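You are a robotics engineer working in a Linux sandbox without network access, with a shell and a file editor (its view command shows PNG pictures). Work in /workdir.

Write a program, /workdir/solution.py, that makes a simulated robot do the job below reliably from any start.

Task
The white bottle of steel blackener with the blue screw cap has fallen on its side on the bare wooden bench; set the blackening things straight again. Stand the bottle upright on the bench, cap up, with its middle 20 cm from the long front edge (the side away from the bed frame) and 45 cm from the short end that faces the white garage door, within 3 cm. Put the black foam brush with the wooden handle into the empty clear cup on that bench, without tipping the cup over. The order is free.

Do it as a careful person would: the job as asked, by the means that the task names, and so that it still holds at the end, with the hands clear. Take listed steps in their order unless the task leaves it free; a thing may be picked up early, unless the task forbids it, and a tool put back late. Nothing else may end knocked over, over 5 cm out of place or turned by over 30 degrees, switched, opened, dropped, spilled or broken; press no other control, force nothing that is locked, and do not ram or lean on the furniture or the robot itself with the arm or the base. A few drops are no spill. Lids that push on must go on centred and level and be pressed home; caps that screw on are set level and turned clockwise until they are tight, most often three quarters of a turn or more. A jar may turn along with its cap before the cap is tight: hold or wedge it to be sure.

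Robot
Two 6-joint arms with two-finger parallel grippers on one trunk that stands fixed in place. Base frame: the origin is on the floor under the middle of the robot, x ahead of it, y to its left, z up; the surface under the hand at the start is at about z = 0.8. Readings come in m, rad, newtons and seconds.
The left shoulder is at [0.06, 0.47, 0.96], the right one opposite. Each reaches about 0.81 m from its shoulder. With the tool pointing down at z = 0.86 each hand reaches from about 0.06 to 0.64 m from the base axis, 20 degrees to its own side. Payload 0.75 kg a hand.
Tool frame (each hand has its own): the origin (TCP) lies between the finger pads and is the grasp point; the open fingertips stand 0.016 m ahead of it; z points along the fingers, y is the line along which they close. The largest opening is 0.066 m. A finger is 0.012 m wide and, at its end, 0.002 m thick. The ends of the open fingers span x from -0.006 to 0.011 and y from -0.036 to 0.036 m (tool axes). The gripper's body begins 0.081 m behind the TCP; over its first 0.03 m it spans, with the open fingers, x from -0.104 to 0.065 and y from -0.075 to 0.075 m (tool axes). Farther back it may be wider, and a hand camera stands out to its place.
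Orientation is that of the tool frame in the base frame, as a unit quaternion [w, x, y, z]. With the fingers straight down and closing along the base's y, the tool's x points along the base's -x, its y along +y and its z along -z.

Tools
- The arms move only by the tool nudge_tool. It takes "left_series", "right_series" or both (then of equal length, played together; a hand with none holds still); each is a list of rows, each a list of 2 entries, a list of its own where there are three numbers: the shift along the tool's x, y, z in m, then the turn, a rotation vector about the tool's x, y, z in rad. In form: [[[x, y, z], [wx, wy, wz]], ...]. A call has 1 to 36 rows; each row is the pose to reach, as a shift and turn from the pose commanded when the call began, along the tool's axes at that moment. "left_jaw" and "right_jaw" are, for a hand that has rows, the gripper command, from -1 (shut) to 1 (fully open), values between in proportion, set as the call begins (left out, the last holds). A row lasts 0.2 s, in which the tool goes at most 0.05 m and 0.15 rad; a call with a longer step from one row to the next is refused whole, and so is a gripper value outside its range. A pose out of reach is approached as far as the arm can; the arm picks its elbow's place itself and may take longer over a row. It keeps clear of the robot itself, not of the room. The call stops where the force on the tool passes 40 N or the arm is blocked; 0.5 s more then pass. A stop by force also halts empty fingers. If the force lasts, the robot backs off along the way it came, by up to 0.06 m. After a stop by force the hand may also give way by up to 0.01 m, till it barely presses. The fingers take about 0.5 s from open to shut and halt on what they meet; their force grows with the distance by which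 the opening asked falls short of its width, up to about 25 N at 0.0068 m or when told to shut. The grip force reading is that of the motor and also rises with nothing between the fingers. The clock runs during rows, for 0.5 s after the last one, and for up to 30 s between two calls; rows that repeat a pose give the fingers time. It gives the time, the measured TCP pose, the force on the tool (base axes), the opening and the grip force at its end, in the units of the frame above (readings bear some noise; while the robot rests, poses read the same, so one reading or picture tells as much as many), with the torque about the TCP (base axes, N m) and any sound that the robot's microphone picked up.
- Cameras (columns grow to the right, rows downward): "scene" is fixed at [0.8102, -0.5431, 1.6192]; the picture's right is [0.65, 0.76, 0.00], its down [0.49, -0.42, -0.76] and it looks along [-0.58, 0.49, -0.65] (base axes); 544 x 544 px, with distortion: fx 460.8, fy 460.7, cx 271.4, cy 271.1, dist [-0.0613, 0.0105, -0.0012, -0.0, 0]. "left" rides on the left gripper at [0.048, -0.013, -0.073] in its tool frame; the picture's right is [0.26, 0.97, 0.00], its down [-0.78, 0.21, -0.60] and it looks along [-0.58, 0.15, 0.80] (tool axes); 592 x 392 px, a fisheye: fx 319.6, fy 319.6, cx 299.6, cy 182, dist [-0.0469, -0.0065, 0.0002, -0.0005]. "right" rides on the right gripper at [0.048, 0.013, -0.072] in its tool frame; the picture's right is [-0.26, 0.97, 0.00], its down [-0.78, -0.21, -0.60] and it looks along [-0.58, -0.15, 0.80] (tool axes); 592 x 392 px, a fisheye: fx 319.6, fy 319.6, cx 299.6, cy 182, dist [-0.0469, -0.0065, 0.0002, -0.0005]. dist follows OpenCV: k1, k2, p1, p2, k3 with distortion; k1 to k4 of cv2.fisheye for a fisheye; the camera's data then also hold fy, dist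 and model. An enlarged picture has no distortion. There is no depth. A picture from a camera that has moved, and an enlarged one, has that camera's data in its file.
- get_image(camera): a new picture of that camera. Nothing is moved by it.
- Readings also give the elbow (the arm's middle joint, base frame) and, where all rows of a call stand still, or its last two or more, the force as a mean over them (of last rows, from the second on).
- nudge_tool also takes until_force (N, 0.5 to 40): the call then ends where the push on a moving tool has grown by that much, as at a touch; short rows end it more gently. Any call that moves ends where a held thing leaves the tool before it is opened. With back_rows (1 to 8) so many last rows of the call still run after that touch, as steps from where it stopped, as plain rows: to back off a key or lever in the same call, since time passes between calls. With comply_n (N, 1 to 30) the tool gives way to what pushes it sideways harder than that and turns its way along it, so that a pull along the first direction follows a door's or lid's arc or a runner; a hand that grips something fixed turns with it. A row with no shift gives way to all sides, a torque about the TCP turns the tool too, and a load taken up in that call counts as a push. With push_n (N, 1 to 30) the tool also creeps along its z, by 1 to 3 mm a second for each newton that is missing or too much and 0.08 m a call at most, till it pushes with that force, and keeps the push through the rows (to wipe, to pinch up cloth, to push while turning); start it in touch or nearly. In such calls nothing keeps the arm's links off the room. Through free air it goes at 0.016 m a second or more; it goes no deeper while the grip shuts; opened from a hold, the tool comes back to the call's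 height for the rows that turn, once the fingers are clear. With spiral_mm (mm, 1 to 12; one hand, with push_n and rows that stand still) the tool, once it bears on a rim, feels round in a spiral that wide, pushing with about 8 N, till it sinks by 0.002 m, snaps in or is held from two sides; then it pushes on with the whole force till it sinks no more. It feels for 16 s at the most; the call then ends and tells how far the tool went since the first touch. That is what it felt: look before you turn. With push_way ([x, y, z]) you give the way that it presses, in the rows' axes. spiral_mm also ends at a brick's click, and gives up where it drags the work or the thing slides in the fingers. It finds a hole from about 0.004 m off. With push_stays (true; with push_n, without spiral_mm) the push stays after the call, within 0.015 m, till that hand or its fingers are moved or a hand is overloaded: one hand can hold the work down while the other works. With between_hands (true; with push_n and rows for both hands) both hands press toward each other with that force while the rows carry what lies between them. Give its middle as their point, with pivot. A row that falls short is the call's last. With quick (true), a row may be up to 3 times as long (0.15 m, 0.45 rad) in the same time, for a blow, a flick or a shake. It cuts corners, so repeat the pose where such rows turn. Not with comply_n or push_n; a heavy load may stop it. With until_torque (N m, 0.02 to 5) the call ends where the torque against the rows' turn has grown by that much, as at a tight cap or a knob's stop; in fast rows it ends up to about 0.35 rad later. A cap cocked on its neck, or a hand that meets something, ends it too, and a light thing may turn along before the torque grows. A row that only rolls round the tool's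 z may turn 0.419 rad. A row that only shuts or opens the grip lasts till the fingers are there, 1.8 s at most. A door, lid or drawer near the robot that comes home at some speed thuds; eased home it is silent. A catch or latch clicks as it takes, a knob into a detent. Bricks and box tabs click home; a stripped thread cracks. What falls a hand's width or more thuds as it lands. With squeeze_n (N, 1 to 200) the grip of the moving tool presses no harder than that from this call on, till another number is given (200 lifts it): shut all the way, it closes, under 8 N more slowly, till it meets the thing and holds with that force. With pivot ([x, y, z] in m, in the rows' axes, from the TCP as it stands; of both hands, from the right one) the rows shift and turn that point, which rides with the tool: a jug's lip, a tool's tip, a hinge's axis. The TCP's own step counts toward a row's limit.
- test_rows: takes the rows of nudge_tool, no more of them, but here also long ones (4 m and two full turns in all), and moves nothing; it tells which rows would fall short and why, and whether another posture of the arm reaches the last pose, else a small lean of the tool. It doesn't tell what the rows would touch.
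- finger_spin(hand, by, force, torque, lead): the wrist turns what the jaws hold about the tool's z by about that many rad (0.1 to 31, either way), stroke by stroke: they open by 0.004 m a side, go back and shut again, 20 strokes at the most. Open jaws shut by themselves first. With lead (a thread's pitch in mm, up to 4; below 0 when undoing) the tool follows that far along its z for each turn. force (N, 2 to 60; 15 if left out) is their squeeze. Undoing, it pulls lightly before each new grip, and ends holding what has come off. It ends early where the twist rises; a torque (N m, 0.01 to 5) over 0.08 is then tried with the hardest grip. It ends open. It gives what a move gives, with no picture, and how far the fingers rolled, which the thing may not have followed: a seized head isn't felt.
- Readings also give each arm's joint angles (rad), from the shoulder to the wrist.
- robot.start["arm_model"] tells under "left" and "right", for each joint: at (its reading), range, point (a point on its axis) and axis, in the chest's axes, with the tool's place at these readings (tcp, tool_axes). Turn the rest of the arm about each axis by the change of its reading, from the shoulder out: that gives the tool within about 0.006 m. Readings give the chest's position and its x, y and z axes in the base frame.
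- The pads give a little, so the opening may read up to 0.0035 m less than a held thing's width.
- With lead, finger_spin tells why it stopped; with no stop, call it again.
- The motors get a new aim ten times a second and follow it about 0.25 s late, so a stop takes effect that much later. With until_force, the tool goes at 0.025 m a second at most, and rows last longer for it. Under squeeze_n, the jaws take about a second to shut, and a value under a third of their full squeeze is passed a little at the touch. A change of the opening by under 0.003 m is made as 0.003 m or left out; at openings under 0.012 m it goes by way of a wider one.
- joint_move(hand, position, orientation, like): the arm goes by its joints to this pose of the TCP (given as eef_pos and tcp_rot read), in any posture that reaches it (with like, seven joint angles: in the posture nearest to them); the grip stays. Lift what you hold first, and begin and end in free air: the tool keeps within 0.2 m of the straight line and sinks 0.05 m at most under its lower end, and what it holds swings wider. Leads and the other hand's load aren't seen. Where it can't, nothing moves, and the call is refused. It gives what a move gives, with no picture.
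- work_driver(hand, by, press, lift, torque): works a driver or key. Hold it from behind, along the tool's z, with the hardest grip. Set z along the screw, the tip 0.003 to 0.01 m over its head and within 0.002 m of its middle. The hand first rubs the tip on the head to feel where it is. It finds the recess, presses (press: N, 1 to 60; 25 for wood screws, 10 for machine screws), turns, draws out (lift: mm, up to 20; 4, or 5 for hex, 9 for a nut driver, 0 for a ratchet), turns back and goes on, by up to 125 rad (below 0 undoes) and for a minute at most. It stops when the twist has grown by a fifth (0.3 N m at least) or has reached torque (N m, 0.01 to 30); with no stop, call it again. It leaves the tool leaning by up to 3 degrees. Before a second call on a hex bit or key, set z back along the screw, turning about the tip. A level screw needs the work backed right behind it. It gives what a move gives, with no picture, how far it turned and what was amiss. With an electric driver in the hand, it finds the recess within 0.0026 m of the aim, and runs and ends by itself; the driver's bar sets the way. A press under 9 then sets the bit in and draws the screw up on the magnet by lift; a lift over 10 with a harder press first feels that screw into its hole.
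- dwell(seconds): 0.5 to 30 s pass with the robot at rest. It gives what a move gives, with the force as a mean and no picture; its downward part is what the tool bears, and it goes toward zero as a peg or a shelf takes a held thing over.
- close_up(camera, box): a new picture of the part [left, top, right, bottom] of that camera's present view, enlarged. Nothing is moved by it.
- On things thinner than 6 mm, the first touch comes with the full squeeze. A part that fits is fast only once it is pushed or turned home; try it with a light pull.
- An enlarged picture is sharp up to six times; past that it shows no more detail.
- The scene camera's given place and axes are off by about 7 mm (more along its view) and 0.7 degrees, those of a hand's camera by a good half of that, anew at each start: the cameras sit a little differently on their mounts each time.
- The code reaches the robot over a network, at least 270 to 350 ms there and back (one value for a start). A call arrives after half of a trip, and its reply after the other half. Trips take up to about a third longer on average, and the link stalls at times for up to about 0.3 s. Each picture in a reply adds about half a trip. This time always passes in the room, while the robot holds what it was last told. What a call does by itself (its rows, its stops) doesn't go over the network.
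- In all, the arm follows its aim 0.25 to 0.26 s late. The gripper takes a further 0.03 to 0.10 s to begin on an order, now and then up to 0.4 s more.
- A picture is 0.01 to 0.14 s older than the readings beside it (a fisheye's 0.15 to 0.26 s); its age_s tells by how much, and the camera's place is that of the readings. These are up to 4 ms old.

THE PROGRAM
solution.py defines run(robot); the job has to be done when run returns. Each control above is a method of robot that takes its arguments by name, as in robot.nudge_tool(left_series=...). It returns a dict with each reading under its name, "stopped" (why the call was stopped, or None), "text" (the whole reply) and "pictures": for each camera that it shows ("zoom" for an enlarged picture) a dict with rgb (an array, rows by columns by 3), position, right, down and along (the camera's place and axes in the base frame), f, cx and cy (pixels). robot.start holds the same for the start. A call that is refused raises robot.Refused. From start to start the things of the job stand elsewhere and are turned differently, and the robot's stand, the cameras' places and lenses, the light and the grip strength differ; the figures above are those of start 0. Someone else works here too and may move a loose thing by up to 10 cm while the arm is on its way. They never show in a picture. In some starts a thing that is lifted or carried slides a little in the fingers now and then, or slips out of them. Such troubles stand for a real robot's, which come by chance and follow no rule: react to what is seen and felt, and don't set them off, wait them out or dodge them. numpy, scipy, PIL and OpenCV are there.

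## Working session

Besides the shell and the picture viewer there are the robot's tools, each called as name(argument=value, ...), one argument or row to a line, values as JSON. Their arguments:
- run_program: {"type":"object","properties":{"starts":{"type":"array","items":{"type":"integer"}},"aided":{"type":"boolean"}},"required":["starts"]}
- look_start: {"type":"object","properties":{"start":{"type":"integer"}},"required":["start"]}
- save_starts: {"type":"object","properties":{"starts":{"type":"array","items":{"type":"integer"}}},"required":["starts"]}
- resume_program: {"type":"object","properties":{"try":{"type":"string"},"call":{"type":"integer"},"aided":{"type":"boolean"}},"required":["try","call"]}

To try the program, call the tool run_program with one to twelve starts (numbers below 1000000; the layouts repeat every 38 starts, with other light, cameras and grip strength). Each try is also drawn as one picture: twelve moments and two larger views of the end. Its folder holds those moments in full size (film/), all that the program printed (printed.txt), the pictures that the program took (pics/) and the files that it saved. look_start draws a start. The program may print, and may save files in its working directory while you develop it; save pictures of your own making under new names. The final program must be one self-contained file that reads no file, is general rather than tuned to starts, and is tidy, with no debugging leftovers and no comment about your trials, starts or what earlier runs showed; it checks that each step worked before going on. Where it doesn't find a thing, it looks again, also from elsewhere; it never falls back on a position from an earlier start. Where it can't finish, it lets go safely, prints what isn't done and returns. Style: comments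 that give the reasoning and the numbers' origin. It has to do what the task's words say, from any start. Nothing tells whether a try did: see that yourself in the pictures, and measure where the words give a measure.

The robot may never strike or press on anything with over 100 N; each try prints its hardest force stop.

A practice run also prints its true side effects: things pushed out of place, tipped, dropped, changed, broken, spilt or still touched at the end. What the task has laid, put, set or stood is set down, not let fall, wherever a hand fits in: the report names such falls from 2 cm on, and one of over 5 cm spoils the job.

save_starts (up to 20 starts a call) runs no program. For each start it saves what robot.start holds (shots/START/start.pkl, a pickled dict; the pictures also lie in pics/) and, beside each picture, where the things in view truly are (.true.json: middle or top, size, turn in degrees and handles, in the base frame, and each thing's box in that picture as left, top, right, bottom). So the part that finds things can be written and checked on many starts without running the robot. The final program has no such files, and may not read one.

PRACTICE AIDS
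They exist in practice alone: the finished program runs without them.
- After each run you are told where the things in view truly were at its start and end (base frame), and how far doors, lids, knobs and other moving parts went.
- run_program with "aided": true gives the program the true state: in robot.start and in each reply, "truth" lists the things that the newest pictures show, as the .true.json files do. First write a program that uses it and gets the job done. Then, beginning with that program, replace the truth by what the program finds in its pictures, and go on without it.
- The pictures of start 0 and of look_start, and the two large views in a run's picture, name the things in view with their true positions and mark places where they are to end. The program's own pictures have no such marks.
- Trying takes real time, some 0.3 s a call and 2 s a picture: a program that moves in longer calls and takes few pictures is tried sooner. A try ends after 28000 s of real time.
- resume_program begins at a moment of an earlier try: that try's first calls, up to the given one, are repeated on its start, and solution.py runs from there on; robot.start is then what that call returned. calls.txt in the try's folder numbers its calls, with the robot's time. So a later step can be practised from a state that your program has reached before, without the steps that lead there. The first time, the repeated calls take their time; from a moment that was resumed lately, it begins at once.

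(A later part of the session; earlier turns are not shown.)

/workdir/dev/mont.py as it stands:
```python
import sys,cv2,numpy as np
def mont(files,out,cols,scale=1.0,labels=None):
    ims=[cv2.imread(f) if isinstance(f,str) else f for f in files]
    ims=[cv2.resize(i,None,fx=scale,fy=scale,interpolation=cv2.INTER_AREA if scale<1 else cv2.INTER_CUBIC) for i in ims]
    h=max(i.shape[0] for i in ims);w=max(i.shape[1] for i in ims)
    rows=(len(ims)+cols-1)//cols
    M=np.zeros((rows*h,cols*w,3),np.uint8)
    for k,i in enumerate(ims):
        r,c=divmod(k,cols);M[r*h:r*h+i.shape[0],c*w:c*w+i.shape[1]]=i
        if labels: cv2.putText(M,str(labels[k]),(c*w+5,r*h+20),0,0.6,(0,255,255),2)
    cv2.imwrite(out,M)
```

```bash
cd /workdir && cat src/f_job.py
```

```text
# ------------------------------------------------------------------ the job
#
# Both things lie flat and have to end upright. Each is taken by its upper end with the fingers
# leaning toward the other end, so that a quarter turn leaves the hand leaning the other way.

# `grip` is the tool's pose in the thing's frame, `inward` the angles from before the grasp to it,
# `outward` those from the grasp on, and `onward` those at the thing's new place.
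Plan = namedtuple("Plan", "arm grip gap inward outward onward target final")
STANDOFF = 0.07                    # m before a grasp and after letting go; the fingers are clear by then
HOVER = 0.016                      # m under the carried bottle; its weight bends the arm by about 6 mm of that
BRUSH_HOLD = 0.03                  # m from the handle's end: room to slide, yet the fingers stay over the rim
BRUSH_DEPTH = 0.009                # m from the TCP to the handle's axis, with which the fingertips just touch the bench
BRUSH_LEAN = 0.21                  # rad; at 0.34 the handle would touch the rim
MOST_TRIES = 9                     # for each thing; a move, a slip or laying the brush elsewhere takes one each
BRUSH_GAP = 0.04                   # fingers this far apart pass the handle with 15 mm to each side


def grips(tilts, along, depth):
    """Tool poses in a thing's frame, with the hand's camera on either side, and the tilt of each.

    The fingers close across the axis, `along` it from the origin, with the axis `depth` ahead of the TCP.
    """
    tilt, flip, along = (a.ravel() for a in np.meshgrid(np.radians(tilts), (0, np.pi), along))
    pad = Pose((-0.003, 0, -depth))                   # the pads' middle is 3 mm off the TCP (task text)
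    return Pose(along[:, None] * UP, about(1, tilt - np.pi / 2) @ about(2, flip)) @ pad, tilt


def backed(tools, n=5):
    """Ways that end at these tool poses and begin STANDOFF behind them."""
    return tools[..., None] @ Pose(-np.linspace(STANDOFF, 0, n)[:, None] * UP)


def straight(start, end, n=8):
    return start.nudged(np.linspace(0, 1, n)[:, None] * end.minus(start))


def likeness(arm, q, last):
    """A small bonus for grasps like the last plan's, so that near ties don't swap the hand about."""
    if last is None or last.arm is not arm:
        return 0.0
    return 0.6 * ramp(np.abs(q - last.inward[-1]).max(-1), 0.5, 0.1)


def raising(bottle, goal, turns, late):
    """Ways of the bottle from where it is to upright over the goal, for each turn about the vertical.

    Held by its cap it is too heavy to keep level, so its heel slides on the bench at first.
    From 30 degrees on the heel is eased off, since a hand a little too low would then bend the grip.
    """
    share = np.linspace(0, 1, 24)
    ahead = bottle.R[:, 0] + bottle.R[:, 2]
    first = np.arcsin(np.clip(-bottle.R[2, 2], 0, 1))
    rise = first + (np.pi / 2 - first) * share
    place = bottle.p + (goal - bottle.p) * ramp(share, 0.08, 1)[:, None]
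    place[:, 2] = (BENCH_Z + BOTTLE_RADIUS * np.cos(rise) + BOTTLE_LENGTH * np.sin(rise)
                   + HOVER * ramp(rise, 0.5, 1.45) * ramp(share, 0, 0.08))
    return rod(place, np.arctan2(ahead[1], ahead[0]) + turns[:, None] * share ** late, rise)


def plan_bottle(place, last):
    bottle, best = place.things["bottle"], (np.inf, None)
    if is_upright(bottle):                            # any side will do, and no turn is needed
        starts, turns = [standing(bottle.p, a) for a in np.radians(np.arange(0, 360, 15))], np.zeros(1)
        options, tilt = grips([30, 45, 60, 75], -0.001, 0.001)
    else:
        starts, turns = [bottle], np.radians(np.arange(-180, 181, 15))
        options, tilt = grips([15, 30, 45, 55], -0.001, 0.001)
    for start, late, arm in itertools.product(starts, (1, 2.5)[:len(turns)], place.arms):
        poses = raising(start, place.goal, turns, late)
        body = place.free_space(poses(np.outer((0.06, 0.10, 0.14), UP)), ["bottle"]).min((1, 2)) - BOTTLE_RADIUS
        inward = arm.angles(backed(start @ options))
        tools = poses @ options[:, None, None]
        outward, onward = arm.angles(tools), arm.angles(backed(tools[:, :, -1].shifted(-HOVER * UP)))
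        cost = ((place.hazard(arm, inward, OPEN, ignore=["bottle"]) - likeness(arm, inward[:, -1], last)
                 + 2 * (tilt - np.pi / 4) ** 2)[:, None]
                + place.hazard(arm, outward, CAP_WIDTH, ignore=["bottle"]) / 2
                + place.hazard(arm, onward, OPEN, ignore=["bottle"]) / 2
                + 0.3 * np.abs(turns) + 3 * ramp(body, 0.015, -0.015) ** 2)
        g, t = np.unravel_index(cost.argmin(), cost.shape)
        if cost[g, t] < best[0]:
            best = (cost[g, t], Plan(arm, options[g], OPEN, inward[g], outward[g, t], onward[g, t], place.goal + 0.08 * UP, True))
            dbg = (arm.side, np.degrees(tilt[g]).round(), g >= len(tilt) // 2, np.degrees(turns[t]).round(), late)  #DBG
    if best[1] is None:
        raise Setback("no grasp of the bottle's cap is in reach")
    print("   plan bottle %.2f" % best[0], *dbg)  #DBG
    return best[1]


def insertions(place, arm, grip):
    """Ways that lower the gripped brush into the cup, from all sides and leaning both ways; and their costs."""
    direction, lean = (a.ravel() for a in np.meshgrid(np.radians(np.arange(0, 360, 10)), (-BRUSH_LEAN, BRUSH_LEAN)))
    # The foam's tip goes from 25 mm over the rim to 3 mm over the cup's floor, which is 3 mm thick.
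    tips = place.things["cup"].p + np.linspace(CUP_HEIGHT + 0.025, 0.006, 9)[:, None] * UP
    tools = rod(tips, direction[:, None], np.pi / 2 - lean[:, None]) @ Pose(-BRUSH_LENGTH * UP) @ grip
    ways = arm.angles(tools)
    both = np.concatenate([ways, arm.angles(backed(tools[:, -1]))[:, ::-1]], 1)
    return ways, place.hazard(arm, both, BRUSH_GAP, ignore=["brush"], hollow=True)


def brush_grasps(place, arm, tools):
    """Ways in to the brush and up from it, for tool poses on its handle; and their costs."""
    inward = arm.angles(backed(tools))
    outward = arm.angles(tools[..., None].shifted(np.linspace(0, 0.06, 4)[:, None] * UP))
    cost = np.maximum(*(place.hazard(arm, way, BRUSH_GAP, ignore=["brush"], low=True) for way in (inward, outward)))
    return inward, outward, cost


def open_spots(place):
    """Poses in which the brush could lie well on the bench and clear of everything."""
    x, y, direction = (a.ravel() for a in np.meshgrid(
        np.arange(0.07, 0.3, 0.045), np.arange(-1.2, -0.4, 0.045), np.radians(np.arange(0, 360, 30))))
    poses = rod(place.edges(np.stack([x, y, 0 * x + 0.008], -1)), direction)
    line = poses(np.outer(np.linspace(0, BRUSH_LENGTH, 8), UP))
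    return poses[(place.free_space(line, ["brush"]).min(1) > 0.045) & (place.edges.inverse()(line)[..., 0].min(1) > 0.05)]


def plan_brush(place, last):
    """A grasp that brings the brush into the cup, or else one that first lays it somewhere handier."""
    brush, cup = place.things["brush"], place.things["cup"]
    options, tilt = grips([0, 15, 30, 45], BRUSH_HOLD, BRUSH_DEPTH)
    spots_, best = open_spots(place), (np.inf, None)
    from_spot = np.full(len(spots_.p), np.inf)
    for arm in place.arms:
        inward, outward, taking = brush_grasps(place, arm, brush @ options)
        later = brush_grasps(place, arm, spots_[:, None] @ options)[2]
        for g in range(len(tilt)):
            ways, cost = insertions(place, arm, options[g])
            from_spot = np.minimum(from_spot, later[:, g] + cost.min())
            cost += taking[g] - likeness(arm, inward[g, -1], last) + 0.3 * effort(ways[:, 0] - outward[g, -1])
            if cost.min() < best[0]:
                best = (cost.min(), Plan(arm, options[g], BRUSH_GAP, inward[g], outward[g], ways[cost.argmin()],
                                         cup.p + 0.14 * UP, True))
                dbg = (arm.side, np.degrees(tilt[g]).round(), g >= len(tilt) // 2, divmod(int(cost.argmin()), 36), taking[g].round(2))  #DBG
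    # For laying it elsewhere any part of the handle will do, and the hand may lean either way.
    options, tilt = grips(np.arange(-45, 46, 15), (0.03, 0.055, 0.08), BRUSH_DEPTH)
    handy = np.argsort(from_spot + 2 * np.linalg.norm(spots_.p - brush.p, axis=1))[:120]
    for arm in place.arms:
        inward, outward, taking = brush_grasps(place, arm, brush @ options)
        _, laying, cost = brush_grasps(place, arm, spots_[handy, None] @ options)
        cost += (taking - likeness(arm, inward[:, -1], last) + 0.3 * tilt ** 2 + from_spot[handy, None]
                 + 0.4 * effort(laying[:, :, -1] - outward[:, -1]) + 1.6)      # the 1.6 is for handling it twice
        k, g = np.unravel_index(cost.argmin(), cost.shape)
        if cost[k, g] < best[0]:
            best = (cost[k, g], Plan(arm, options[g], BRUSH_GAP, inward[g], outward[g], laying[k, g, ::-1],
                                     spots_[handy[k]](0.085 * UP), False))
            dbg = ("SHIFT", arm.side, np.degrees(tilt[g]).round(), options[g].p[2].round(2), taking[g].round(2), spots_[handy[k]].p[:2], spots_[handy[k]].R[:2, 2].round(1))  #DBG
    if best[1] is None:
        raise Setback("no grasp of the brush is in reach")
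    print("   plan brush %.2f" % best[0], *dbg)  #DBG
    return best[1]


def still_seen(place, name, arm):
    """Look at a thing from the hand that is reaching for it, and update its pose; tells whether it is there."""
    views = place.look(place.middle(name), 0.15, [arm])
    if place.locate(name, views):
        return True
    # The hand may hide one part, or its shadow dull it, while the other still shows in its old place.
    print("   old place", fit_shape(THINGS[name].shape, place.things[name], views, SLIDE / 6)[1].round(2).tolist())  #DBG
    return fit_shape(THINGS[name].shape, place.things[name], views, SLIDE / 6)[1].max() > 0.35


def approach(place, name, planner):
    """Bring a hand before the thing, planning anew after each look, since it may be moved meanwhile."""
    plan = posted = None
    for _ in range(8):
        plan = planner(place, plan)
        arm, other = plan.arm, place.other(plan.arm)
        way = np.vstack([plan.inward, plan.outward[::3], plan.onward[::-2]])
        miss = arm.tool.minus(arm.tool_at(plan.inward[0]))
        if posted is not other or place.apart(other, other.q, way) < ROOM:
            # The other hand is to watch the new place; this one first takes a close look from above.
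            place.watch(other, plan.target, place.posture(other, SURVEY[1]), 0.33, way)
            place.watch(arm, place.middle(name), plan.inward[0], 0.22)
            posted = other
        elif np.linalg.norm(miss[:3]) < 0.015 and np.linalg.norm(miss[3:]) < 0.15:
            return plan
        else:
            place.travel(arm, plan.inward[0])
        if not still_seen(place, name, arm):
            place.seek(name)
            posted = None
    raise Setback("the %s did not stay put" % name)


def holds(arm, name):
    """Whether the opening fits the gripped end; it may read 3.5 mm less (task text)."""
    width = {"bottle": CAP_WIDTH, "brush": HANDLE_WIDTH}[name]
    return width - 0.005 < arm.gap < width + 0.004


def take(place, name, plan):
    """Reach in by short steps with a look after each, so as not to run into a thing that was moved; then grip."""
    arm, planned = plan.arm, place.things[name]
    arm.follow(plan.inward[:1], SLOW, **arm.jaw(plan.gap))
    for q in plan.inward[1:]:
        arm.follow([q], SLOW)
        # From so near, the estimate alone may wander by 7 mm.
        if not still_seen(place, name, arm) or np.linalg.norm(place.things[name].p - planned.p) > 0.012:
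            raise Setback("the %s has been moved" % name)
    print("   before settling", name, (arm.tool.minus(arm.tool_at(plan.inward[-1])) * 1e3).round(1), arm.force)  #DBG
    if arm.force[2] < 14:                             # more than friction: the fingertips are on the bench
        arm.settle(plan.inward[-1], 0.003, 1)
    print("   at grasp", (arm.tool.minus(arm.tool_at(plan.inward[-1])) * 1e3).round(1))  #DBG
    arm.grip(0)
    print("   gap", arm.gap)  #DBG
    if not holds(arm, name):
        raise Setback("the fingers missed the %s" % name)
    arm.hold, place.things[name] = plan.grip, None


def check_grip(place, name, arm, target, radius):
    """Measure the grip anew with the other cameras, since a thing may turn or slide in it; gives their pictures."""
    part, pivot = (BOTTLE[1], 0.0) if name == "bottle" else (BRUSH[0], BRUSH_HOLD)
    views = place.look(target, radius, [place.other(arm)])
    at = arm.load @ Pose(pivot * UP)
    guesses = [at.nudged(np.r_[0, 0, 0, a * arm.tool.R[:, 1]]) @ Pose((slid - pivot) * UP)
               for a in np.arange(-0.6, 0.61, 0.06) for slid in (-0.012, 0, 0.012, 0.024)]
    guesses.sort(key=lambda guess: -marks([part], guess[None], views, 0.008).sum())
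    pose, sure = best_fit([part], guesses[:2] + [arm.load], views, lambda guess: np.r_[[0.004] * 3, [0.05] * 3], pivot)
    print("   in hand sure %.2f" % sure, (pose.minus(arm.load) * 1e3).round(0), pose(THINGS[name].middle * UP).round(4), pose.R[:, 2].round(3))  #DBG
    if sure > 0.3:
        arm.hold = pose.inverse() @ arm.tool
    if not holds(arm, name):
        raise Setback("the %s slipped out" % name)
    return views


def let_go(place, name, plan):
    """Open and draw back along the fingers; a thing that was held is taken to rest right below."""
    arm = plan.arm
    if arm.hold:
        lowest = arm.load(np.vstack(THINGS[name].bodies))[:, 2].min()
        place.things[name], arm.hold = arm.load.shifted((BENCH_Z - lowest) * UP), None
    arm.grip(plan.gap)
    way = arm.angles(backed(arm.tool)[::-1])
    if joint_room(way).min() < -0.2:                  # no room behind, so straight up
        way = arm.angles(straight(arm.tool, arm.tool.shifted(STANDOFF * UP)))
    arm.follow(way, STEADY)
    if plan.gap < OPEN:
        arm.grip(OPEN)


def carry_bottle(place, plan):
    """Raise the bottle over the goal, true it up by sight, and set it down."""
    arm = plan.arm
    arm.follow(plan.outward, SLOW * 1.2)
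    for _ in range(4):
        check_grip(place, "bottle", arm, plan.target, 0.14)
        now = arm.load
        lean = angle_between(now.R[:, 2], -UP)
        upright = Pose(standing(place.goal).p + HOVER * UP, turn(lean * unit(np.cross(now.R[:, 2], -UP))) @ now.R)
        if lean < 0.04 and np.linalg.norm(now.p - upright.p) < 0.008:
            break
        # Any turn about the vertical will do, so take the one that suits the arm.
        spins = np.radians(np.arange(-40, 41, 10))
        ways = np.array([arm.angles(straight(now, upright.nudged(np.r_[0, 0, 0, spin * UP])) @ arm.hold) for spin in spins])
        cost = place.hazard(arm, ways, CAP_WIDTH) + np.abs(spins)
        if not np.isfinite(cost.min()):
            break
        arm.follow(ways[cost.argmin()], SLOW)
        arm.settle(ways[cost.argmin(), -1], 0.003)
    if not is_upright(arm.load, 0.25):                # it would topple from about 0.42 rad
        raise Setback("the bottle could not be brought upright")
    # Aiming 1 mm too low leaves it standing for sure, pressed by a few newtons.
    down = arm.tool.shifted((BENCH_Z + BOTTLE_LENGTH - 0.001 - arm.load.p[2]) * UP)
    arm.follow(arm.angles(straight(arm.tool, down)), SLOW / 2, touching=True)
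    print("   down", (arm.tool.minus(down) * 1e3).round(1))  #DBG


def return_bottle(place, plan):
    """Lay the bottle back the way it came."""
    arm = plan.arm
    arm.follow(plan.outward[effort(plan.outward - arm.q).argmin()::-1], SLOW, touching=True)


def brush_load(arm):
    """Balls that cover the gripped brush, in the tool's frame."""
    balls = np.array([(0, 0, z, 0.007) for z in (0.005, 0.04, 0.07, 0.10)]
                     + [(0, y, z, 0.014) for y in (-0.014, 0.014) for z in (0.125, 0.162)])
    return np.c_[arm.hold.inverse()(balls[:, :3]), balls[:, 3]]


def lay_brush(place, arm, way):
    """Carry the brush to the head of a way down to the bench, and lay it there."""
    place.travel(arm, way[0], brush_load(arm), STEADY)
    arm.follow(way[:-1], STEADY)
    arm.settle(way[-2], 0.003)
    arm.follow(way[-1:], SLOW, touching=True)


def carry_brush(place, plan):
    """Bring the brush over the cup, find both anew by sight, and lower it to the cup's floor."""
    arm, way = plan.arm, plan.onward
    arm.follow(plan.outward, STEADY)
    if not plan.final:
        return lay_brush(place, arm, way)
    for _ in range(6):
        if effort(way[0] - arm.q) > 0.1:
            place.travel(arm, way[0], brush_load(arm), STEADY * 1.5)
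        arm.settle(way[0], 0.003)
        if not place.locate("cup", check_grip(place, "brush", arm, place.things["cup"].p + 0.15 * UP, 0.17)):
            place.seek("cup")
        ways, cost = insertions(place, arm, arm.hold)
        cost += 2 * effort(ways[:, 0] - arm.q)
        if not np.isfinite(cost.min()):
            raise Setback("the cup is out of reach with this grip")
        way = ways[cost.argmin()]
        miss = arm.tool.minus(arm.tool_at(way[0]))
        print("   over cup", (miss * 1e3).round(1))  #DBG
        if np.linalg.norm(miss[:3]) < 0.012 and np.linalg.norm(miss[3:]) < 0.1:
            break
    else:
        raise Setback("the brush did not come over the cup")
    arm.follow(way[:2], SLOW)
    arm.settle(way[1], 0.003)
    arm.follow(way[2:], SLOW * 1.5)
    print("   in cup", (arm.tool.minus(arm.tool_at(way[-1])) * 1e3).round(1))  #DBG


def return_brush(place, plan):
    """Lift the brush above the cup's height and lay it on a free spot."""
    arm = plan.arm
    rise = BENCH_Z + CUP_HEIGHT + 0.025 - arm.load(BRUSH_LENGTH * UP)[2]
    if rise > 0 and is_upright(arm.load, 0.6):
        arm.follow(arm.angles(straight(arm.tool, arm.tool.shifted(rise * UP))), STEADY)
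    _, ways, cost = brush_grasps(place, arm, open_spots(place) @ plan.grip)
    cost += 0.4 * effort(ways[:, -1] - arm.q)
    if not np.isfinite(cost).any():
        raise Setback("no free spot for the brush is in reach")
    lay_brush(place, arm, ways[cost.argmin(), ::-1])


def sink(place, name, arm):
    """Lower a held thing straight down till it rests on something."""
    lowest = arm.load(np.vstack(THINGS[name].bodies))[:, 2].min()
    down = arm.tool.shifted((BENCH_Z - lowest) * UP)
    arm.follow(arm.angles(straight(arm.tool, down)), SLOW / 2, touching=True, until_force=20)


def bottle_done(place):
    """Upright, and within half of the task's 3 cm; the rest is for the error of measuring."""
    bottle = place.things["bottle"]
    print("   bottle off", bottle.p - place.goal)  #DBG
    return is_upright(bottle) and np.linalg.norm((bottle.p - place.goal)[:2]) < 0.015


def brush_done(place):
    """The brush is seen on end nowhere but in the cup, and the cup is found only while it stands."""
    return is_upright(place.things["brush"], 0.8)


Job = namedtuple("Job", "aim done plan carry put_back")
JOBS = {"bottle": Job("stand the bottle on its place", bottle_done, plan_bottle, carry_bottle, return_bottle),
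        "brush": Job("put the brush into the cup", brush_done, plan_brush, carry_brush, return_brush)}


def attempt(place, step, *arguments):
    """Run a step and tell whether it came through."""
    try:
        step(place, *arguments)
    except (Setback, place.robot.Refused) as trouble:
        print("Setback:", trouble)
        return False
    return True


def handle(place, name):
    """One try at a thing; however it goes, the hand ends open and drawn back."""
    job = JOBS[name]
    plan = approach(place, name, job.plan)
    if attempt(place, take, name, plan) and not attempt(place, job.carry, plan):
        plan.arm.grip(0)                              # a slip shows once the fingers have shut
        if holds(plan.arm, name) and not attempt(place, job.put_back, plan) and holds(plan.arm, name):
            attempt(place, sink, name, plan.arm)
    let_go(place, name, plan)


def work(place, undone):
    """Look at each thing and handle it till it is seen done; the last round only looks."""
    tries = dict.fromkeys(JOBS, 0)
    for _ in range(4):
        before = dict(tries)
        for name, job in JOBS.items():
            for last in (False, False, False, False, True):
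                seen = attempt(place, Workplace.seek, name)
                undone[name] = not (seen and job.done(place))
                if last or not seen or not undone[name] or tries[name] == MOST_TRIES:
                    break
                tries[name] += 1
                attempt(place, handle, name)
        if tries == before:                           # nothing was touched since these looks
            break


def run(robot):
    undone = dict.fromkeys(JOBS, True)
    place = Workplace(robot)
    if attempt(place, Workplace.survey):
        print("goal", place.goal)  #DBG
        work(place, undone)
        for arm in place.arms:
            attempt(place, Workplace.park, arm)
    left = [JOBS[name].aim for name in JOBS if undone[name]]
    print("Not done: %s." % "; ".join(left) if left else "Done: the bottle stands on its place and the brush is in the cup.")
```

```bash
cd /workdir && cat dev/rec.py dev/rp.py dev/ld.py dev/sum.py dev/t_plan.py dev/t_find2.py; ls runs | tail -30; free -m; nproc; df -h /workdir
```

```text
# ---- development only
import pickle as _pk, traceback as _tb
_R=None;_F=open('dbg.txt','w');_print=print
def dbg_print(*a):
    _print('[%d]'%(len(_R.log)-1 if _R else 0),*a,file=_F,flush=True)
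def print(*a):
    dbg_print('>>',*a);_print(*a)
class _Rec:
    def __init__(s,robot):
        s.r=robot;s.start=robot.start;s.Refused=robot.Refused;s.log=[('start',{},robot.start)];s.last={}
    def __getattr__(s,name):
        def f(**k):
            try: r=getattr(s.r,name)(**k)
            except s.Refused as e:
                print('REFUSED',name,e);raise
            s.log.append((name,k,r))
            if r.get('stopped'):dbg_print('STOP',r['stopped'])
            for t in r.get('truth') or []:
                v=(t.get('centre'),t.get('yaw'),t.get('tilt'))
                o=s.last.get(t['name'])
                if t['name'] in('blackener bottle','foam brush','mixing cup') and (o is None or np.abs(np.array(v[0])-o[0]).max()>0.0015):
                    dbg_print('      TRUE',t['name'],*v);s.last[t['name']]=v
            return r
        return f
_run=run
def run(robot):
    global _R,_P
    _R=_Rec(robot)
    try:_run(_R)
    finally:
        for n,k,r in _R.log:
            for p in (r.get('pictures') or {}).values():
                if n=='nudge_tool':p['rgb']=None
        _pk.dump(_R.log,open('log.pkl','wb'))
        _pk.dump(_V,open('views.pkl','wb'))
_V=[];_look=Workplace.look
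def _look2(self,target,radius,arms):
    vs=_look(self,target,radius,arms)
    _V.append((len(_R.log)-1,{n:(p and (p.p,p.R)) for n,p in self.things.items()},[dict(rgb=v.rgb,f=v.f,c=v.c,k=v.k,fisheye=v.fisheye,pose=(v.pose.p,v.pose.R),given=(v.given.p,v.given.R),hidden=v.hidden) for v in vs]))
    return vs
Workplace.look=_look2
exec(open('/workdir/dev/ld.py').read())
class Replay:
    class Refused(Exception):pass
    def __init__(s,d):
        s.L=pickle.load(open(d+'/log.pkl','rb'));s.start=s.L[0][2];s.i=0
    def __getattr__(s,name):
        def f(**k):
            s.i+=1;n,kk,r=s.L[s.i];assert n==name,(s.i,n,name);return r
        return f
def surveyed(d):
    import os
    r=Replay(d);P=Workplace(r);P.survey();return P,r
def show_field(P,fn='/workdir/dev/o.png',extra=()):
    H=(P.field<0).sum(2);im=cv2.applyColorMap(np.uint8(np.clip(H*9,0,255)),cv2.COLORMAP_JET);im[H==0]=(255,255,255)
    im=cv2.resize(im,None,fx=8,fy=8,interpolation=cv2.INTER_NEAREST)
    px=lambda p:tuple(np.round(((p-GRID_ORIGIN)[1::-1]/VOXEL+0.5)*8).astype(int))
    for n,pose in P.things.items():
        if pose:
            for b in THINGS[n].bodies:cv2.polylines(im,[cv2.convexHull(np.array([px(p) for p in pose(b)]))],True,(0,0,0),1)
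    cv2.circle(im,px(P.goal),28,(0,160,0),1)
    cv2.imwrite(fn,im[200:800,150:1350][::-1,::-1])
def looks(d):
    out=[]
    for n,th,vs in pickle.load(open(d+'/views.pkl','rb')):
        V=[]
        for x in vs:v=mkview(x);v.hidden=x['hidden'];V.append(v)
        out.append((n,{k:p and Pose(*p) for k,p in th.items()},V))
    return out
def showviews(V,cols=4,sc=0.7,labels=None,fn='/workdir/dev/o.png'):
    fs=[]
    for k,v in enumerate(V):cv2.imwrite('/tmp/v%d.png'%k,bgr(v) if isinstance(v,View) else v);fs.append('/tmp/v%d.png'%k)
    mont(fs,fn,cols,sc,labels or [str(k) for k in range(len(V))])
def survey_views(d):
    import os
    fn=d+'/sv.pkl'
    if not os.path.exists(fn):
        got=[];loc=Workplace.locate
        class Done(Exception):pass
        def grab(self,name,views):got.append([self.scene]+views);raise Done
        Workplace.locate=grab
        try:surveyed(d)
        except Done:pass
        Workplace.locate=loc
        pickle.dump([dict(rgb=v.rgb,f=v.f,c=v.c,k=v.k,fisheye=v.fisheye,pose=(v.pose.p,v.pose.R),given=(v.given.p,v.given.R),hidden=v.hidden) for v in got[0]],open(fn,'wb'))
    V=[]
    for x in pickle.load(open(fn,'rb')):v=mkview(x);v.hidden=x['hidden'];V.append(v)
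    return V
exec(open('/workdir/dev/lib.py').read())
def mkview(d):
    v=View.__new__(View);v.__dict__.update(d);v.pose=Pose(*d['pose']);v.given=Pose(*d['given']);v.maps={};v.hidden=None;return v
def loadcal(d):
    c=pickle.load(open(d+'/cal.pkl','rb'))
    return [mkview(x) for x in c['scene']],{s:[mkview(x) for x in c['hand'][s]] for s in c['hand']},c['truth']
DIRS=['runs/010_start%d'%i for i in range(12)]+['runs/008_start23']
class R: pass
def loadarms(d):
    c=pickle.load(open(d+'/cal.pkl','rb'));r=R();r.start=pickle.load(open(d+'/log.pkl','rb'))[0][2]
    out={}
    for s,x in c['arms'].items():
        a=Arm(r,s);a.offsets=x['offsets'];a.to_camera=Pose(*x['cam']);a.fixes=list(zip(x['q'],[mkview(v) for v in c['hand'][s]]));out[s]=a
    return out

def loadviews(d):
    sc,h,tr=loadcal(d);A=loadarms(d);views=list(sc[1:])
    for a in A.values():
        vs=[v for q,v in a.fixes];find_fingers(a,vs)
        for v in vs:v.hidden=a.fingers
        views+=vs
    return views,A,tr,sc
def draw(v,shape,pose,im=None,col=(0,0,255),k=1):
    im=bgr(v) if im is None else im
    eye=pose.inverse()(v.pose.p)
    for c,b,w in shape:
        P=edge_probes(b,eye,0)[0] if w is None else b
        for u in v.project(pose(P)):cv2.circle(im,tuple(np.round(u*k).astype(int)),1,col,-1)
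    return im
import sys,re,glob,pickle,numpy as np
for d in sorted(sum([glob.glob('/workdir/runs/%s_start*'%a) for a in sys.argv[1:]],[]),key=lambda d:(d.split('/')[-1][:3],int(d.split('start')[1]))):
    T=open(d+'/dbg.txt').read().split('\n');out=[]
    for l in T:
        n=l.split(']')[0][1:]
        if 'before settling' in l:
            x=re.findall(r'-?\d+\.\d*',l.split('settling')[1]);out.append('%s@%s(%s,%s,%s F%s)'%(l.split('settling ')[1][:2],n,x[0],x[1],x[2],x[-1]))
        elif 'in hand' in l:
            x=re.findall(r'-?\d+\.\d*',l.split('sure')[1]);v=np.array(x[1:7],float);out.append('h%s/%dmm/%ddeg'%(x[0],np.linalg.norm(v[:3]),np.linalg.norm(v[3:])*0.0573))
        elif '>> Setback' in l:out.append('!%s:%s'%(n,'SLIP' if 'left the tool' in l else l.split('Setback: ')[1][:40]))
        elif 'in the cup sure' in l and float(l.split()[-1])>0.08:out.append('in'+l.split()[-1])
        elif '>> Not' in l:out.append('NOTDONE')
    print(d.split('/')[-1],' '.join(out))
exec(open('/workdir/dev/ld.py').read())
import glob
def fake(n):
    s=pickle.load(open(f'/workdir/shots/{n}/start.pkl','rb'));r=R();r.start=s
    T=json.load(open(glob.glob(f'/workdir/shots/{n}/pics/*scene.true.json')[0]));T=T if isinstance(T,list) else T.get('things',T)
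    d={t['name']:t for t in T};B=np.array(d['blackener bottle']['centre'])
    P=Workplace(r);h=pickle.load(open('/workdir/runs/010_start8/hull.pkl','rb'))
    sh=np.round((B[:2]-(0.473,0.167))/0.01).astype(int);P.field=distance_field(np.roll(h['H'],sh,(0,1)))
    P.goal=np.r_[B[:2]+(-0.016,0.13),0.8];P.edges=Pose(P.goal+(-0.2,0.45,0))
    P.things['bottle']=rod(B+(0,0.079,0),-np.pi/2)
    b=d['foam brush'];a=np.radians(b['yaw']);P.things['brush']=rod(np.array(b['centre'])-0.0875*heading(a),a)
    P.things['cup']=Pose(np.r_[d['mixing cup']['centre'][:2],0.8])
    return P
if __name__=='__main__':
  for n in range(38):
    P=fake(n);t=time.time();print(n,end='')
    import io,contextlib;f=io.StringIO()
    with contextlib.redirect_stdout(f):
      for pl in(plan_bottle,plan_brush):
        try:pl(P,None)
        except Setback as e:print(e)
        P.things['bottle']=standing(P.goal)
    print(f.getvalue().replace('\n',' '),'t%.1f'%(time.time()-t))
exec(open('/workdir/dev/ld.py').read())
ims=[]
for d in [DIRS[i] for i in (7,12,11)]:
    views,A,tr,sc=loadviews(d)
    p,s=find_bottle(views);got=marks(BOTTLE,[p],views,0.003)[...,0];print(got.round(2))
    for j in np.argsort(-got.sum(0))[:3]:
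        v=views[j];u=v.project(p((0,0,0.06)));r=int(0.12*v.f[0]/np.linalg.norm(p.p-v.pose.p));k=300/(2*r)
        m=colours(v)
        for im in (bgr(v),(np.dstack([m['blue'],m['white'],m['black']])*255).astype(np.uint8)):
            im=draw(v,BOTTLE,p,cv2.resize(im,None,fx=k,fy=k),k=k);ims.append(cv2.getRectSubPix(im,(300,300),tuple(u*k)))
mont(ims,'dev/o.png',6,0.9)
010_start0
010_start1
010_start10
010_start11
010_start2
010_start3
010_start4
010_start5
010_start6
010_start7
010_start8
010_start9
011_start0
012_start0
012_start1
012_start2
013_start2
013_start3
013_start4
013_start5
013_start6
013_start7
014_start10
014_start11
014_start12
014_start13
014_start3
014_start7
014_start8
014_start9
               total        used        free      shared  buff/cache   available
Mem:            3984         306        3739          13         126        3678
Swap:              0           0           0
2
Filesystem      Size  Used Avail Use% Mounted on
/dev/vda        252G  5.1G   77G   7% /
```

```bash
cd /workdir && cat dev/lib.py; for d in runs/012_* runs/013_* runs/014_*; do echo "== $d"; grep -E "in hand|over cup|in cup|plan brush" $d/dbg.txt | awk '/plan brush/{p=$0;b=1;next} b{ if(p){print p;p=""} print}' | head -14; done 2>/dev/null | cut -c1-170
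```

```text
import glob,sys
sys.path.insert(0,'/workdir/dev')
for f in sorted(glob.glob('/workdir/src/*.py')): exec(compile(open(f).read(),f,'exec'))
from mont import mont
import pickle,json,time
np.set_printoptions(precision=3,suppress=True,linewidth=160)
def pic(r): return list(r['pictures'].values())[0]
def bgr(v): return v.rgb[...,::-1].copy()
== runs/012_start0
[77]    plan brush 0.54 right 15.0 True (1, 25) 0.16
[96]    in hand sure 0.73 [ -2.  -2.  -4.  82. -22.  46.] [ 0.481 -0.178  1.116] [-0.04  -0.12  -0.992]
[96]    over cup [  6.    3.6  -5.   79.1 -24.   45.3]
[98]    in cup [ 0.1  0.   1.  -1.  -1.1 -4.8]
== runs/012_start1
[81]    plan brush 0.63 right 0.0 True (1, 28) 0.07
[101]    in hand sure 0.81 [ 2. -1. -4. -9. 33. 20.] [ 0.463 -0.057  1.117] [ 0.012 -0.216 -0.976]
[101]    over cup [  0.7   1.8  -3.5 -11.5  28.3  15.6]
[105]    in cup [  2.   -0.1  -0.6  -3.3   1.5 -10.3]
== runs/012_start2
== runs/013_start2
[75]    plan brush 0.71 right 0.0 True (1, 28) 0.15
[96]    in hand sure 0.64 [ 4. -4. -5. -5. 21. 10.] [ 0.501 -0.158  1.031] [ 0.017 -0.208 -0.978]
[96]    over cup [ -1.3 -12.2  -6.1  -3.1  20.2   4.4]
[101]    in hand sure 0.52 [-0.  1. -1. -7. -7.  3.] [ 0.502 -0.145  1.038] [ 0.044 -0.211 -0.976]
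[101]    over cup [-1.1  0.7  0.4 -6.6 -6.4  7.9]
[106]    in cup [ -0.2   0.6   8.7   6.4 -15.2   5.1]
== runs/013_start3
[219]    plan brush 0.33 right 15.0 True (1, 14) 0.02
[239]    in hand sure 0.92 [ -1.  -0.  -1.  -9. -29.   6.] [ 0.484 -0.227  1.036] [-0.137  0.123 -0.983]
[239]    over cup [ -0.2  -1.5  -1.4 -10.5 -23.3   2.4]
[241]    in cup [ 0.4  2.1 -0.1  0.2  4.4  2.1]
== runs/013_start4
[130]    plan brush 0.36 right 15.0 True (1, 24) 0.03
[151]    in hand sure 0.61 [ 4.  3. -1. -7. 25. 28.] [ 0.572 -0.231  1.036] [-0.122 -0.185 -0.975]
[151]    over cup [ 3.8  2.7 -0.9 -1.7 22.9 27.7]
[155]    in cup [ -1.6   1.4   6.8  -2.4 -14.7   9.7]
== runs/013_start5
[76]    plan brush 0.37 right 15.0 True (1, 17) 0.03
[96]    in hand sure 0.75 [ -1.   4.  -9.  22. -10.  36.] [ 0.572 -0.21   1.03 ] [-0.196  0.056 -0.979]
[96]    over cup [  -0.9  -14.3   -7.7   29.1   -9.3 -133.4]
[101]    in hand sure 0.73 [ 3. -4. -0. 41. 15.  7.] [ 0.572 -0.198  1.034] [-0.231  0.029 -0.972]
[101]    over cup [ 2.6 -3.2 -2.7 32.3 23.3 10.7]
[104]    in cup [-0.2  1.1  1.5 -2.5 -4.1 11.4]
== runs/013_start6
[72]    plan brush 0.51 right 0.0 True (1, 14) 0.02
[91]    in hand sure 0.76 [ -0.   4.   0. -23.   4.   4.] [ 0.497 -0.266  1.038] [-0.184  0.115 -0.976]
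[91]    over cup [ -4.4   1.6   0.7 -16.9  23.8  12.6]
[94]    in cup [-0.5 -0.3  0.1 -0.9 -0.4  4.6]
== runs/013_start7
== runs/014_start10
[111]    plan brush 0.65 right 0.0 True (1, 26) 0.03
[132]    in hand sure 0.66 [ -1.   4.  -2.  28. -24. -13.] [ 0.55  -0.154  1.033] [-0.014 -0.176 -0.984]
[132]    over cup [ 19.7  -5.6  -4.   29.1 -25.2 -15. ]
[136]    in hand sure 0.64 [  4.  -8. -20.  35.  38.   1.] [ 0.53  -0.156  1.017] [-0.067 -0.173 -0.983]
[136]    over cup [  3.9  -7.7 -19.5  32.6  32.    2.3]
[140]    in hand sure 0.57 [  2.   6.  21. -12.  17.  42.] [ 0.53  -0.147  1.059] [-0.045 -0.221 -0.974]
[140]    over cup [   5.6    4.8   22.3  -16.    16.3 -134.5]
[145]    in hand sure 0.65 [  3.  -7. -23.  24.  17. -10.] [ 0.528 -0.155  1.015] [-0.01  -0.186 -0.983]
[145]    over cup [  3.3  -7.5 -22.   23.1   8.1 -11.5]
[150]    in hand sure 0.62 [ -7.   9.  23. -36. -44.  11.] [ 0.522 -0.144  1.06 ] [ 0.047 -0.247 -0.968]
[150]    over cup [ -4.4   7.4  23.5 -40.5 -44.7  16.6]
[155]    in hand sure 0.65 [  9.  -8. -25.  38.  71. -31.] [ 0.528 -0.154  1.012] [-0.072 -0.171 -0.983]
[155]    over cup [   9.5   62.3  -19.5 -382.7   72.6  -18.7]
[180]    plan brush 0.51 right 0.0 True (1, 27) 0.02
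== runs/014_start11
[173]    plan brush 0.43 right 30.0 False (0, 26) 0.05
[192]    in hand sure 0.79 [ 2.  1. -0. 15.  2. 22.] [ 0.493 -0.215  1.038] [ 0.033  0.213 -0.976]
[192]    over cup [ 0.8  0.6  0.9  7.2 -0.5 18.6]
[194]    in cup [-1.3  0.9  0.9 -2.5 -0.2  2.1]
== runs/014_start12
[88]    plan brush 2.37 right 0.0 True (1, 28) 1.83
[107]    in hand sure 0.74 [  2.   5.   2. -13.  19.   8.] [ 0.5   -0.189  1.038] [ 0.013 -0.222 -0.975]
[107]    over cup [ -3.4  -2.6   0.6 -17.4  25.6   8.4]
[110]    in cup [-0.2  1.2  1.2 -5.3  1.2  1.7]
== runs/014_start13
[170]    plan brush 0.67 right 0.0 True (1, 29) 0.07
[190]    in hand sure 0.51 [  4.  -0.   0.  42.  47. -12.] [ 0.493 -0.194  1.037] [ 0.018 -0.154 -0.988]
[190]    over cup [ 0.5  0.8 -0.  43.  52.  -9.8]
[192]    in cup [-0.9  2.4 -0.1  0.2 -2.   8.2]
== runs/014_start3
[230]    plan brush 0.33 right 15.0 True (1, 14) 0.02
[250]    in hand sure 0.90 [-0.  1. -1. 15. -3. 38.] [ 0.482 -0.225  1.035] [-0.165  0.135 -0.977]
[250]    over cup [-3.4  0.  -2.5  7.  -0.1 38. ]
[252]    in cup [ 0.6 -0.2 -2.5 -3.  -1.5  2.7]
== runs/014_start7
== runs/014_start8
[115]    plan brush 1.55 right 30.0 False (1, 14) 1.25
[134]    in hand sure 0.75 [ -4.   0.  -2.  -8. -21.  26.] [ 0.467 -0.21   1.035] [-0.143  0.129 -0.981]
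[134]    over cup [ -3.4  -1.5  -1.7  -2.  -19.8  21.1]
[139]    in cup [  0.9   0.5   9.5  11.7 -17.5   2.3]
== runs/014_start9
```

```bash
cd /workdir && grep -n -A60 "in hand" runs/014_start10/dbg.txt | sed -n '60,200p' | cut -c1-160
```

```text
117-[146]       TRUE foam brush [0.517, -0.152, 1.049] -81.0 78
118-[147]       TRUE foam brush [0.516, -0.152, 1.057] -75.0 78
119-[149]    fix left (array([  1.1,   1.8,  14.4, -12.9, -13. ,   2.7]), np.int64(191), 0.5)
120-[150]       TRUE foam brush [0.516, -0.152, 1.059] -74.0 78
121:[150]    in hand sure 0.62 [ -7.   9.  23. -36. -44.  11.] [ 0.522 -0.144  1.06 ] [ 0.047 -0.247 -0.968]
122-[150]    cup sure 0.82 (array([ 0.524, -0.168,  0.8  ]), array([0., 0., 1.]))
123-[150]    over cup [ -4.4   7.4  23.5 -40.5 -44.7  16.6]
124-[151]       TRUE foam brush [0.517, -0.157, 1.042] -83.0 80
125-[152]       TRUE foam brush [0.519, -0.157, 1.033] -86.0 80
126-[154]    fix left (array([  0.8,   2.4,  14.5, -14.4, -13.9,   2.4]), np.int64(179), 0.5)
127:[155]    in hand sure 0.65 [  9.  -8. -25.  38.  71. -31.] [ 0.528 -0.154  1.012] [-0.072 -0.171 -0.983]
128-[155]    cup sure 0.79 (array([ 0.523, -0.168,  0.8  ]), array([0., 0., 1.]))
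129-[155]    over cup [   9.5   62.3  -19.5 -382.7   72.6  -18.7]
130-[155] >> Setback: the brush did not come over the cup
131-[156]       TRUE foam brush [0.518, -0.158, 1.031] -88.0 80
132-[157]       TRUE foam brush [0.519, -0.158, 1.049] -94.0 80
133-[158]       TRUE foam brush [0.509, -0.396, 0.864] -90.0 5
134-[159]       TRUE foam brush [0.51, -0.401, 0.831] -91.0 4
135-[160]       TRUE foam brush [0.506, -0.401, 0.821] -91.0 4
136-[161]       TRUE foam brush [0.507, -0.402, 0.808] -91.0 0
137-[169]    fix left (array([ 2.6, -5.2,  0.1, -0.1, -0.7, -0.1]), np.int64(91), 0.5)
138-[171]    fix right (array([-1.3,  0.7,  2.5,  0.6, -4.1,  2.5]), np.int64(150), 0.4)
139-[171]    cup sure 0.68 (array([ 0.539, -0.18 ,  0.8  ]), array([0., 0., 1.]))
140-[171]    in the cup sure 0.01
141-[171]    brush sure 0.83 (array([ 0.518, -0.311,  0.819]), array([-0.01, -1.  , -0.07]))
142-[171]    plan brush 1.09 right 0.0 True (1, 27) 0.02
143-[177]    fix right (array([-3.3, -2.4,  0.3, -2.4, -2.4,  2.1]), np.int64(94), 0.8)
144-[177]    brush sure 0.82 (array([ 0.513, -0.311,  0.808]), array([ 0.02, -1.  ,  0.  ]))
145-[177]    plan brush 0.51 right 0.0 True (1, 27) 0.02
146-[180]    fix right (array([-1.9, -2.5, -1.5, -6. ,  0.4,  1.7]), np.int64(66), 0.7)
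147-[180]    brush sure 0.69 (array([ 0.514, -0.311,  0.808]), array([ 0.02, -1.  ,  0.  ]))
148-[180]    plan brush 0.51 right 0.0 True (1, 27) 0.02
149-[184]    fix right (array([-1.8, -2.5, -1.7, -4.9, -0.8,  0.8]), np.int64(93), 0.6)
150-[184]    brush sure 0.53 (array([ 0.513, -0.311,  0.808]), array([ 0.02, -1.  ,  0.  ]))
151-[187]    fix right (array([-1.8, -2. , -0.9, -1.9, -3.6,  0.7]), np.int64(74), 0.8)
152-[187]    brush sure 0.55 (array([ 0.514, -0.311,  0.808]), array([ 0.02, -1.  ,  0.  ]))
153-[190]    fix right (array([-1.7, -1.9, -2.7, -7.3,  1.5,  2.6]), np.int64(81), 0.7)
154-[190]    brush sure 0.53 (array([ 0.513, -0.311,  0.808]), array([ 0.02, -1.  ,  0.  ]))
155-[193]    fix right (array([-1.3, -1.7, -1.7, -3.7,  2. ,  2.6]), np.int64(73), 0.9)
156-[193]    brush sure 0.49 (array([ 0.513, -0.312,  0.808]), array([ 0.02, -1.  ,  0.  ]))
157-[193]    before settling brush [ 0.4 -0.4  2.1 -4.6 -0.9 -1.6] [3.3, 1.2, 12.2]
158-[193]    at grasp [ 0.4 -0.4  2.1 -4.6 -0.9 -1.6]
159-[194]    gap 0.0086
160-[195]       TRUE foam brush [0.504, -0.403, 0.856] -90.0 1
161-[196]       TRUE foam brush [0.532, -0.165, 1.039] -87.0 80
162-[197]       TRUE foam brush [0.533, -0.164, 1.035] -89.0 80
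163-[199]    fix left (array([ 1.1,  2. ,  7.9,  0.4, -7.5,  8.9]), np.int64(187), 0.5)
164:[200]    in hand sure 0.80 [  2.   5.  -0.   7.   6. -31.] [ 0.54  -0.156  1.037] [-0.014 -0.205 -0.979]
165-[200]    cup sure 0.41 (array([ 0.536, -0.181,  0.8  ]), array([0., 0., 1.]))
166-[200]    over cup [  2.9   4.9   0.3   3.6   8.  -27.6]
167-[201]       TRUE foam brush [0.531, -0.168, 1.017] -84.0 80
168-[202]       TRUE foam brush [0.53, -0.169, 0.892] -86.0 80
169-[202]    in cup [-0.5  0.5 -0.1 -2.8  1.8 -1. ]
170-[203]       TRUE foam brush [0.531, -0.157, 0.888] -90.0 72
171-[211]    fix left (array([ 2.9,  0.7, -2.2,  0.5,  3.3,  6.5]), np.int64(112), 0.6)
172-[212]    fix right (array([-0.7,  2. ,  2.8,  1.3, -6.8,  3.3]), np.int64(121), 0.6)
173-[212]    cup sure 0.29 (array([ 0.537, -0.177,  0.8  ]), array([0., 0., 1.]))
174-[212]    in the cup sure 0.57
175-[218]    fix left (array([-1.5, -0.7,  1.2,  7.8, -0.9, -0.3]), np.int64(163), 0.5)
176-[219]    fix right (array([ 1.7,  1.8,  1.1, -1.4, -0.2,  1.9]), np.int64(221), 0.5)
177-[220]    bottle sure 0.60 (array([0.507, 0.265, 0.964]), array([ 0.02,  0.01, -1.  ]))
178-[220]    bottle off [0.005 0.002 0.164]
179-[225]    fix left (array([ 2.6, -4.3, -0.3,  4.7,  1. ,  3.6]), np.int64(149), 0.4)
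180-[226]    fix right (array([-0.6,  1.8,  0.3, -1.1,  1.7,  4.2]), np.int64(115), 0.6)
181-[226]    cup sure 0.41 (array([ 0.537, -0.178,  0.8  ]), array([0., 0., 1.]))
182-[226]    in the cup sure 0.58
183-[228] >> Done: the bottle stands on its place and the brush is in the cup.
```

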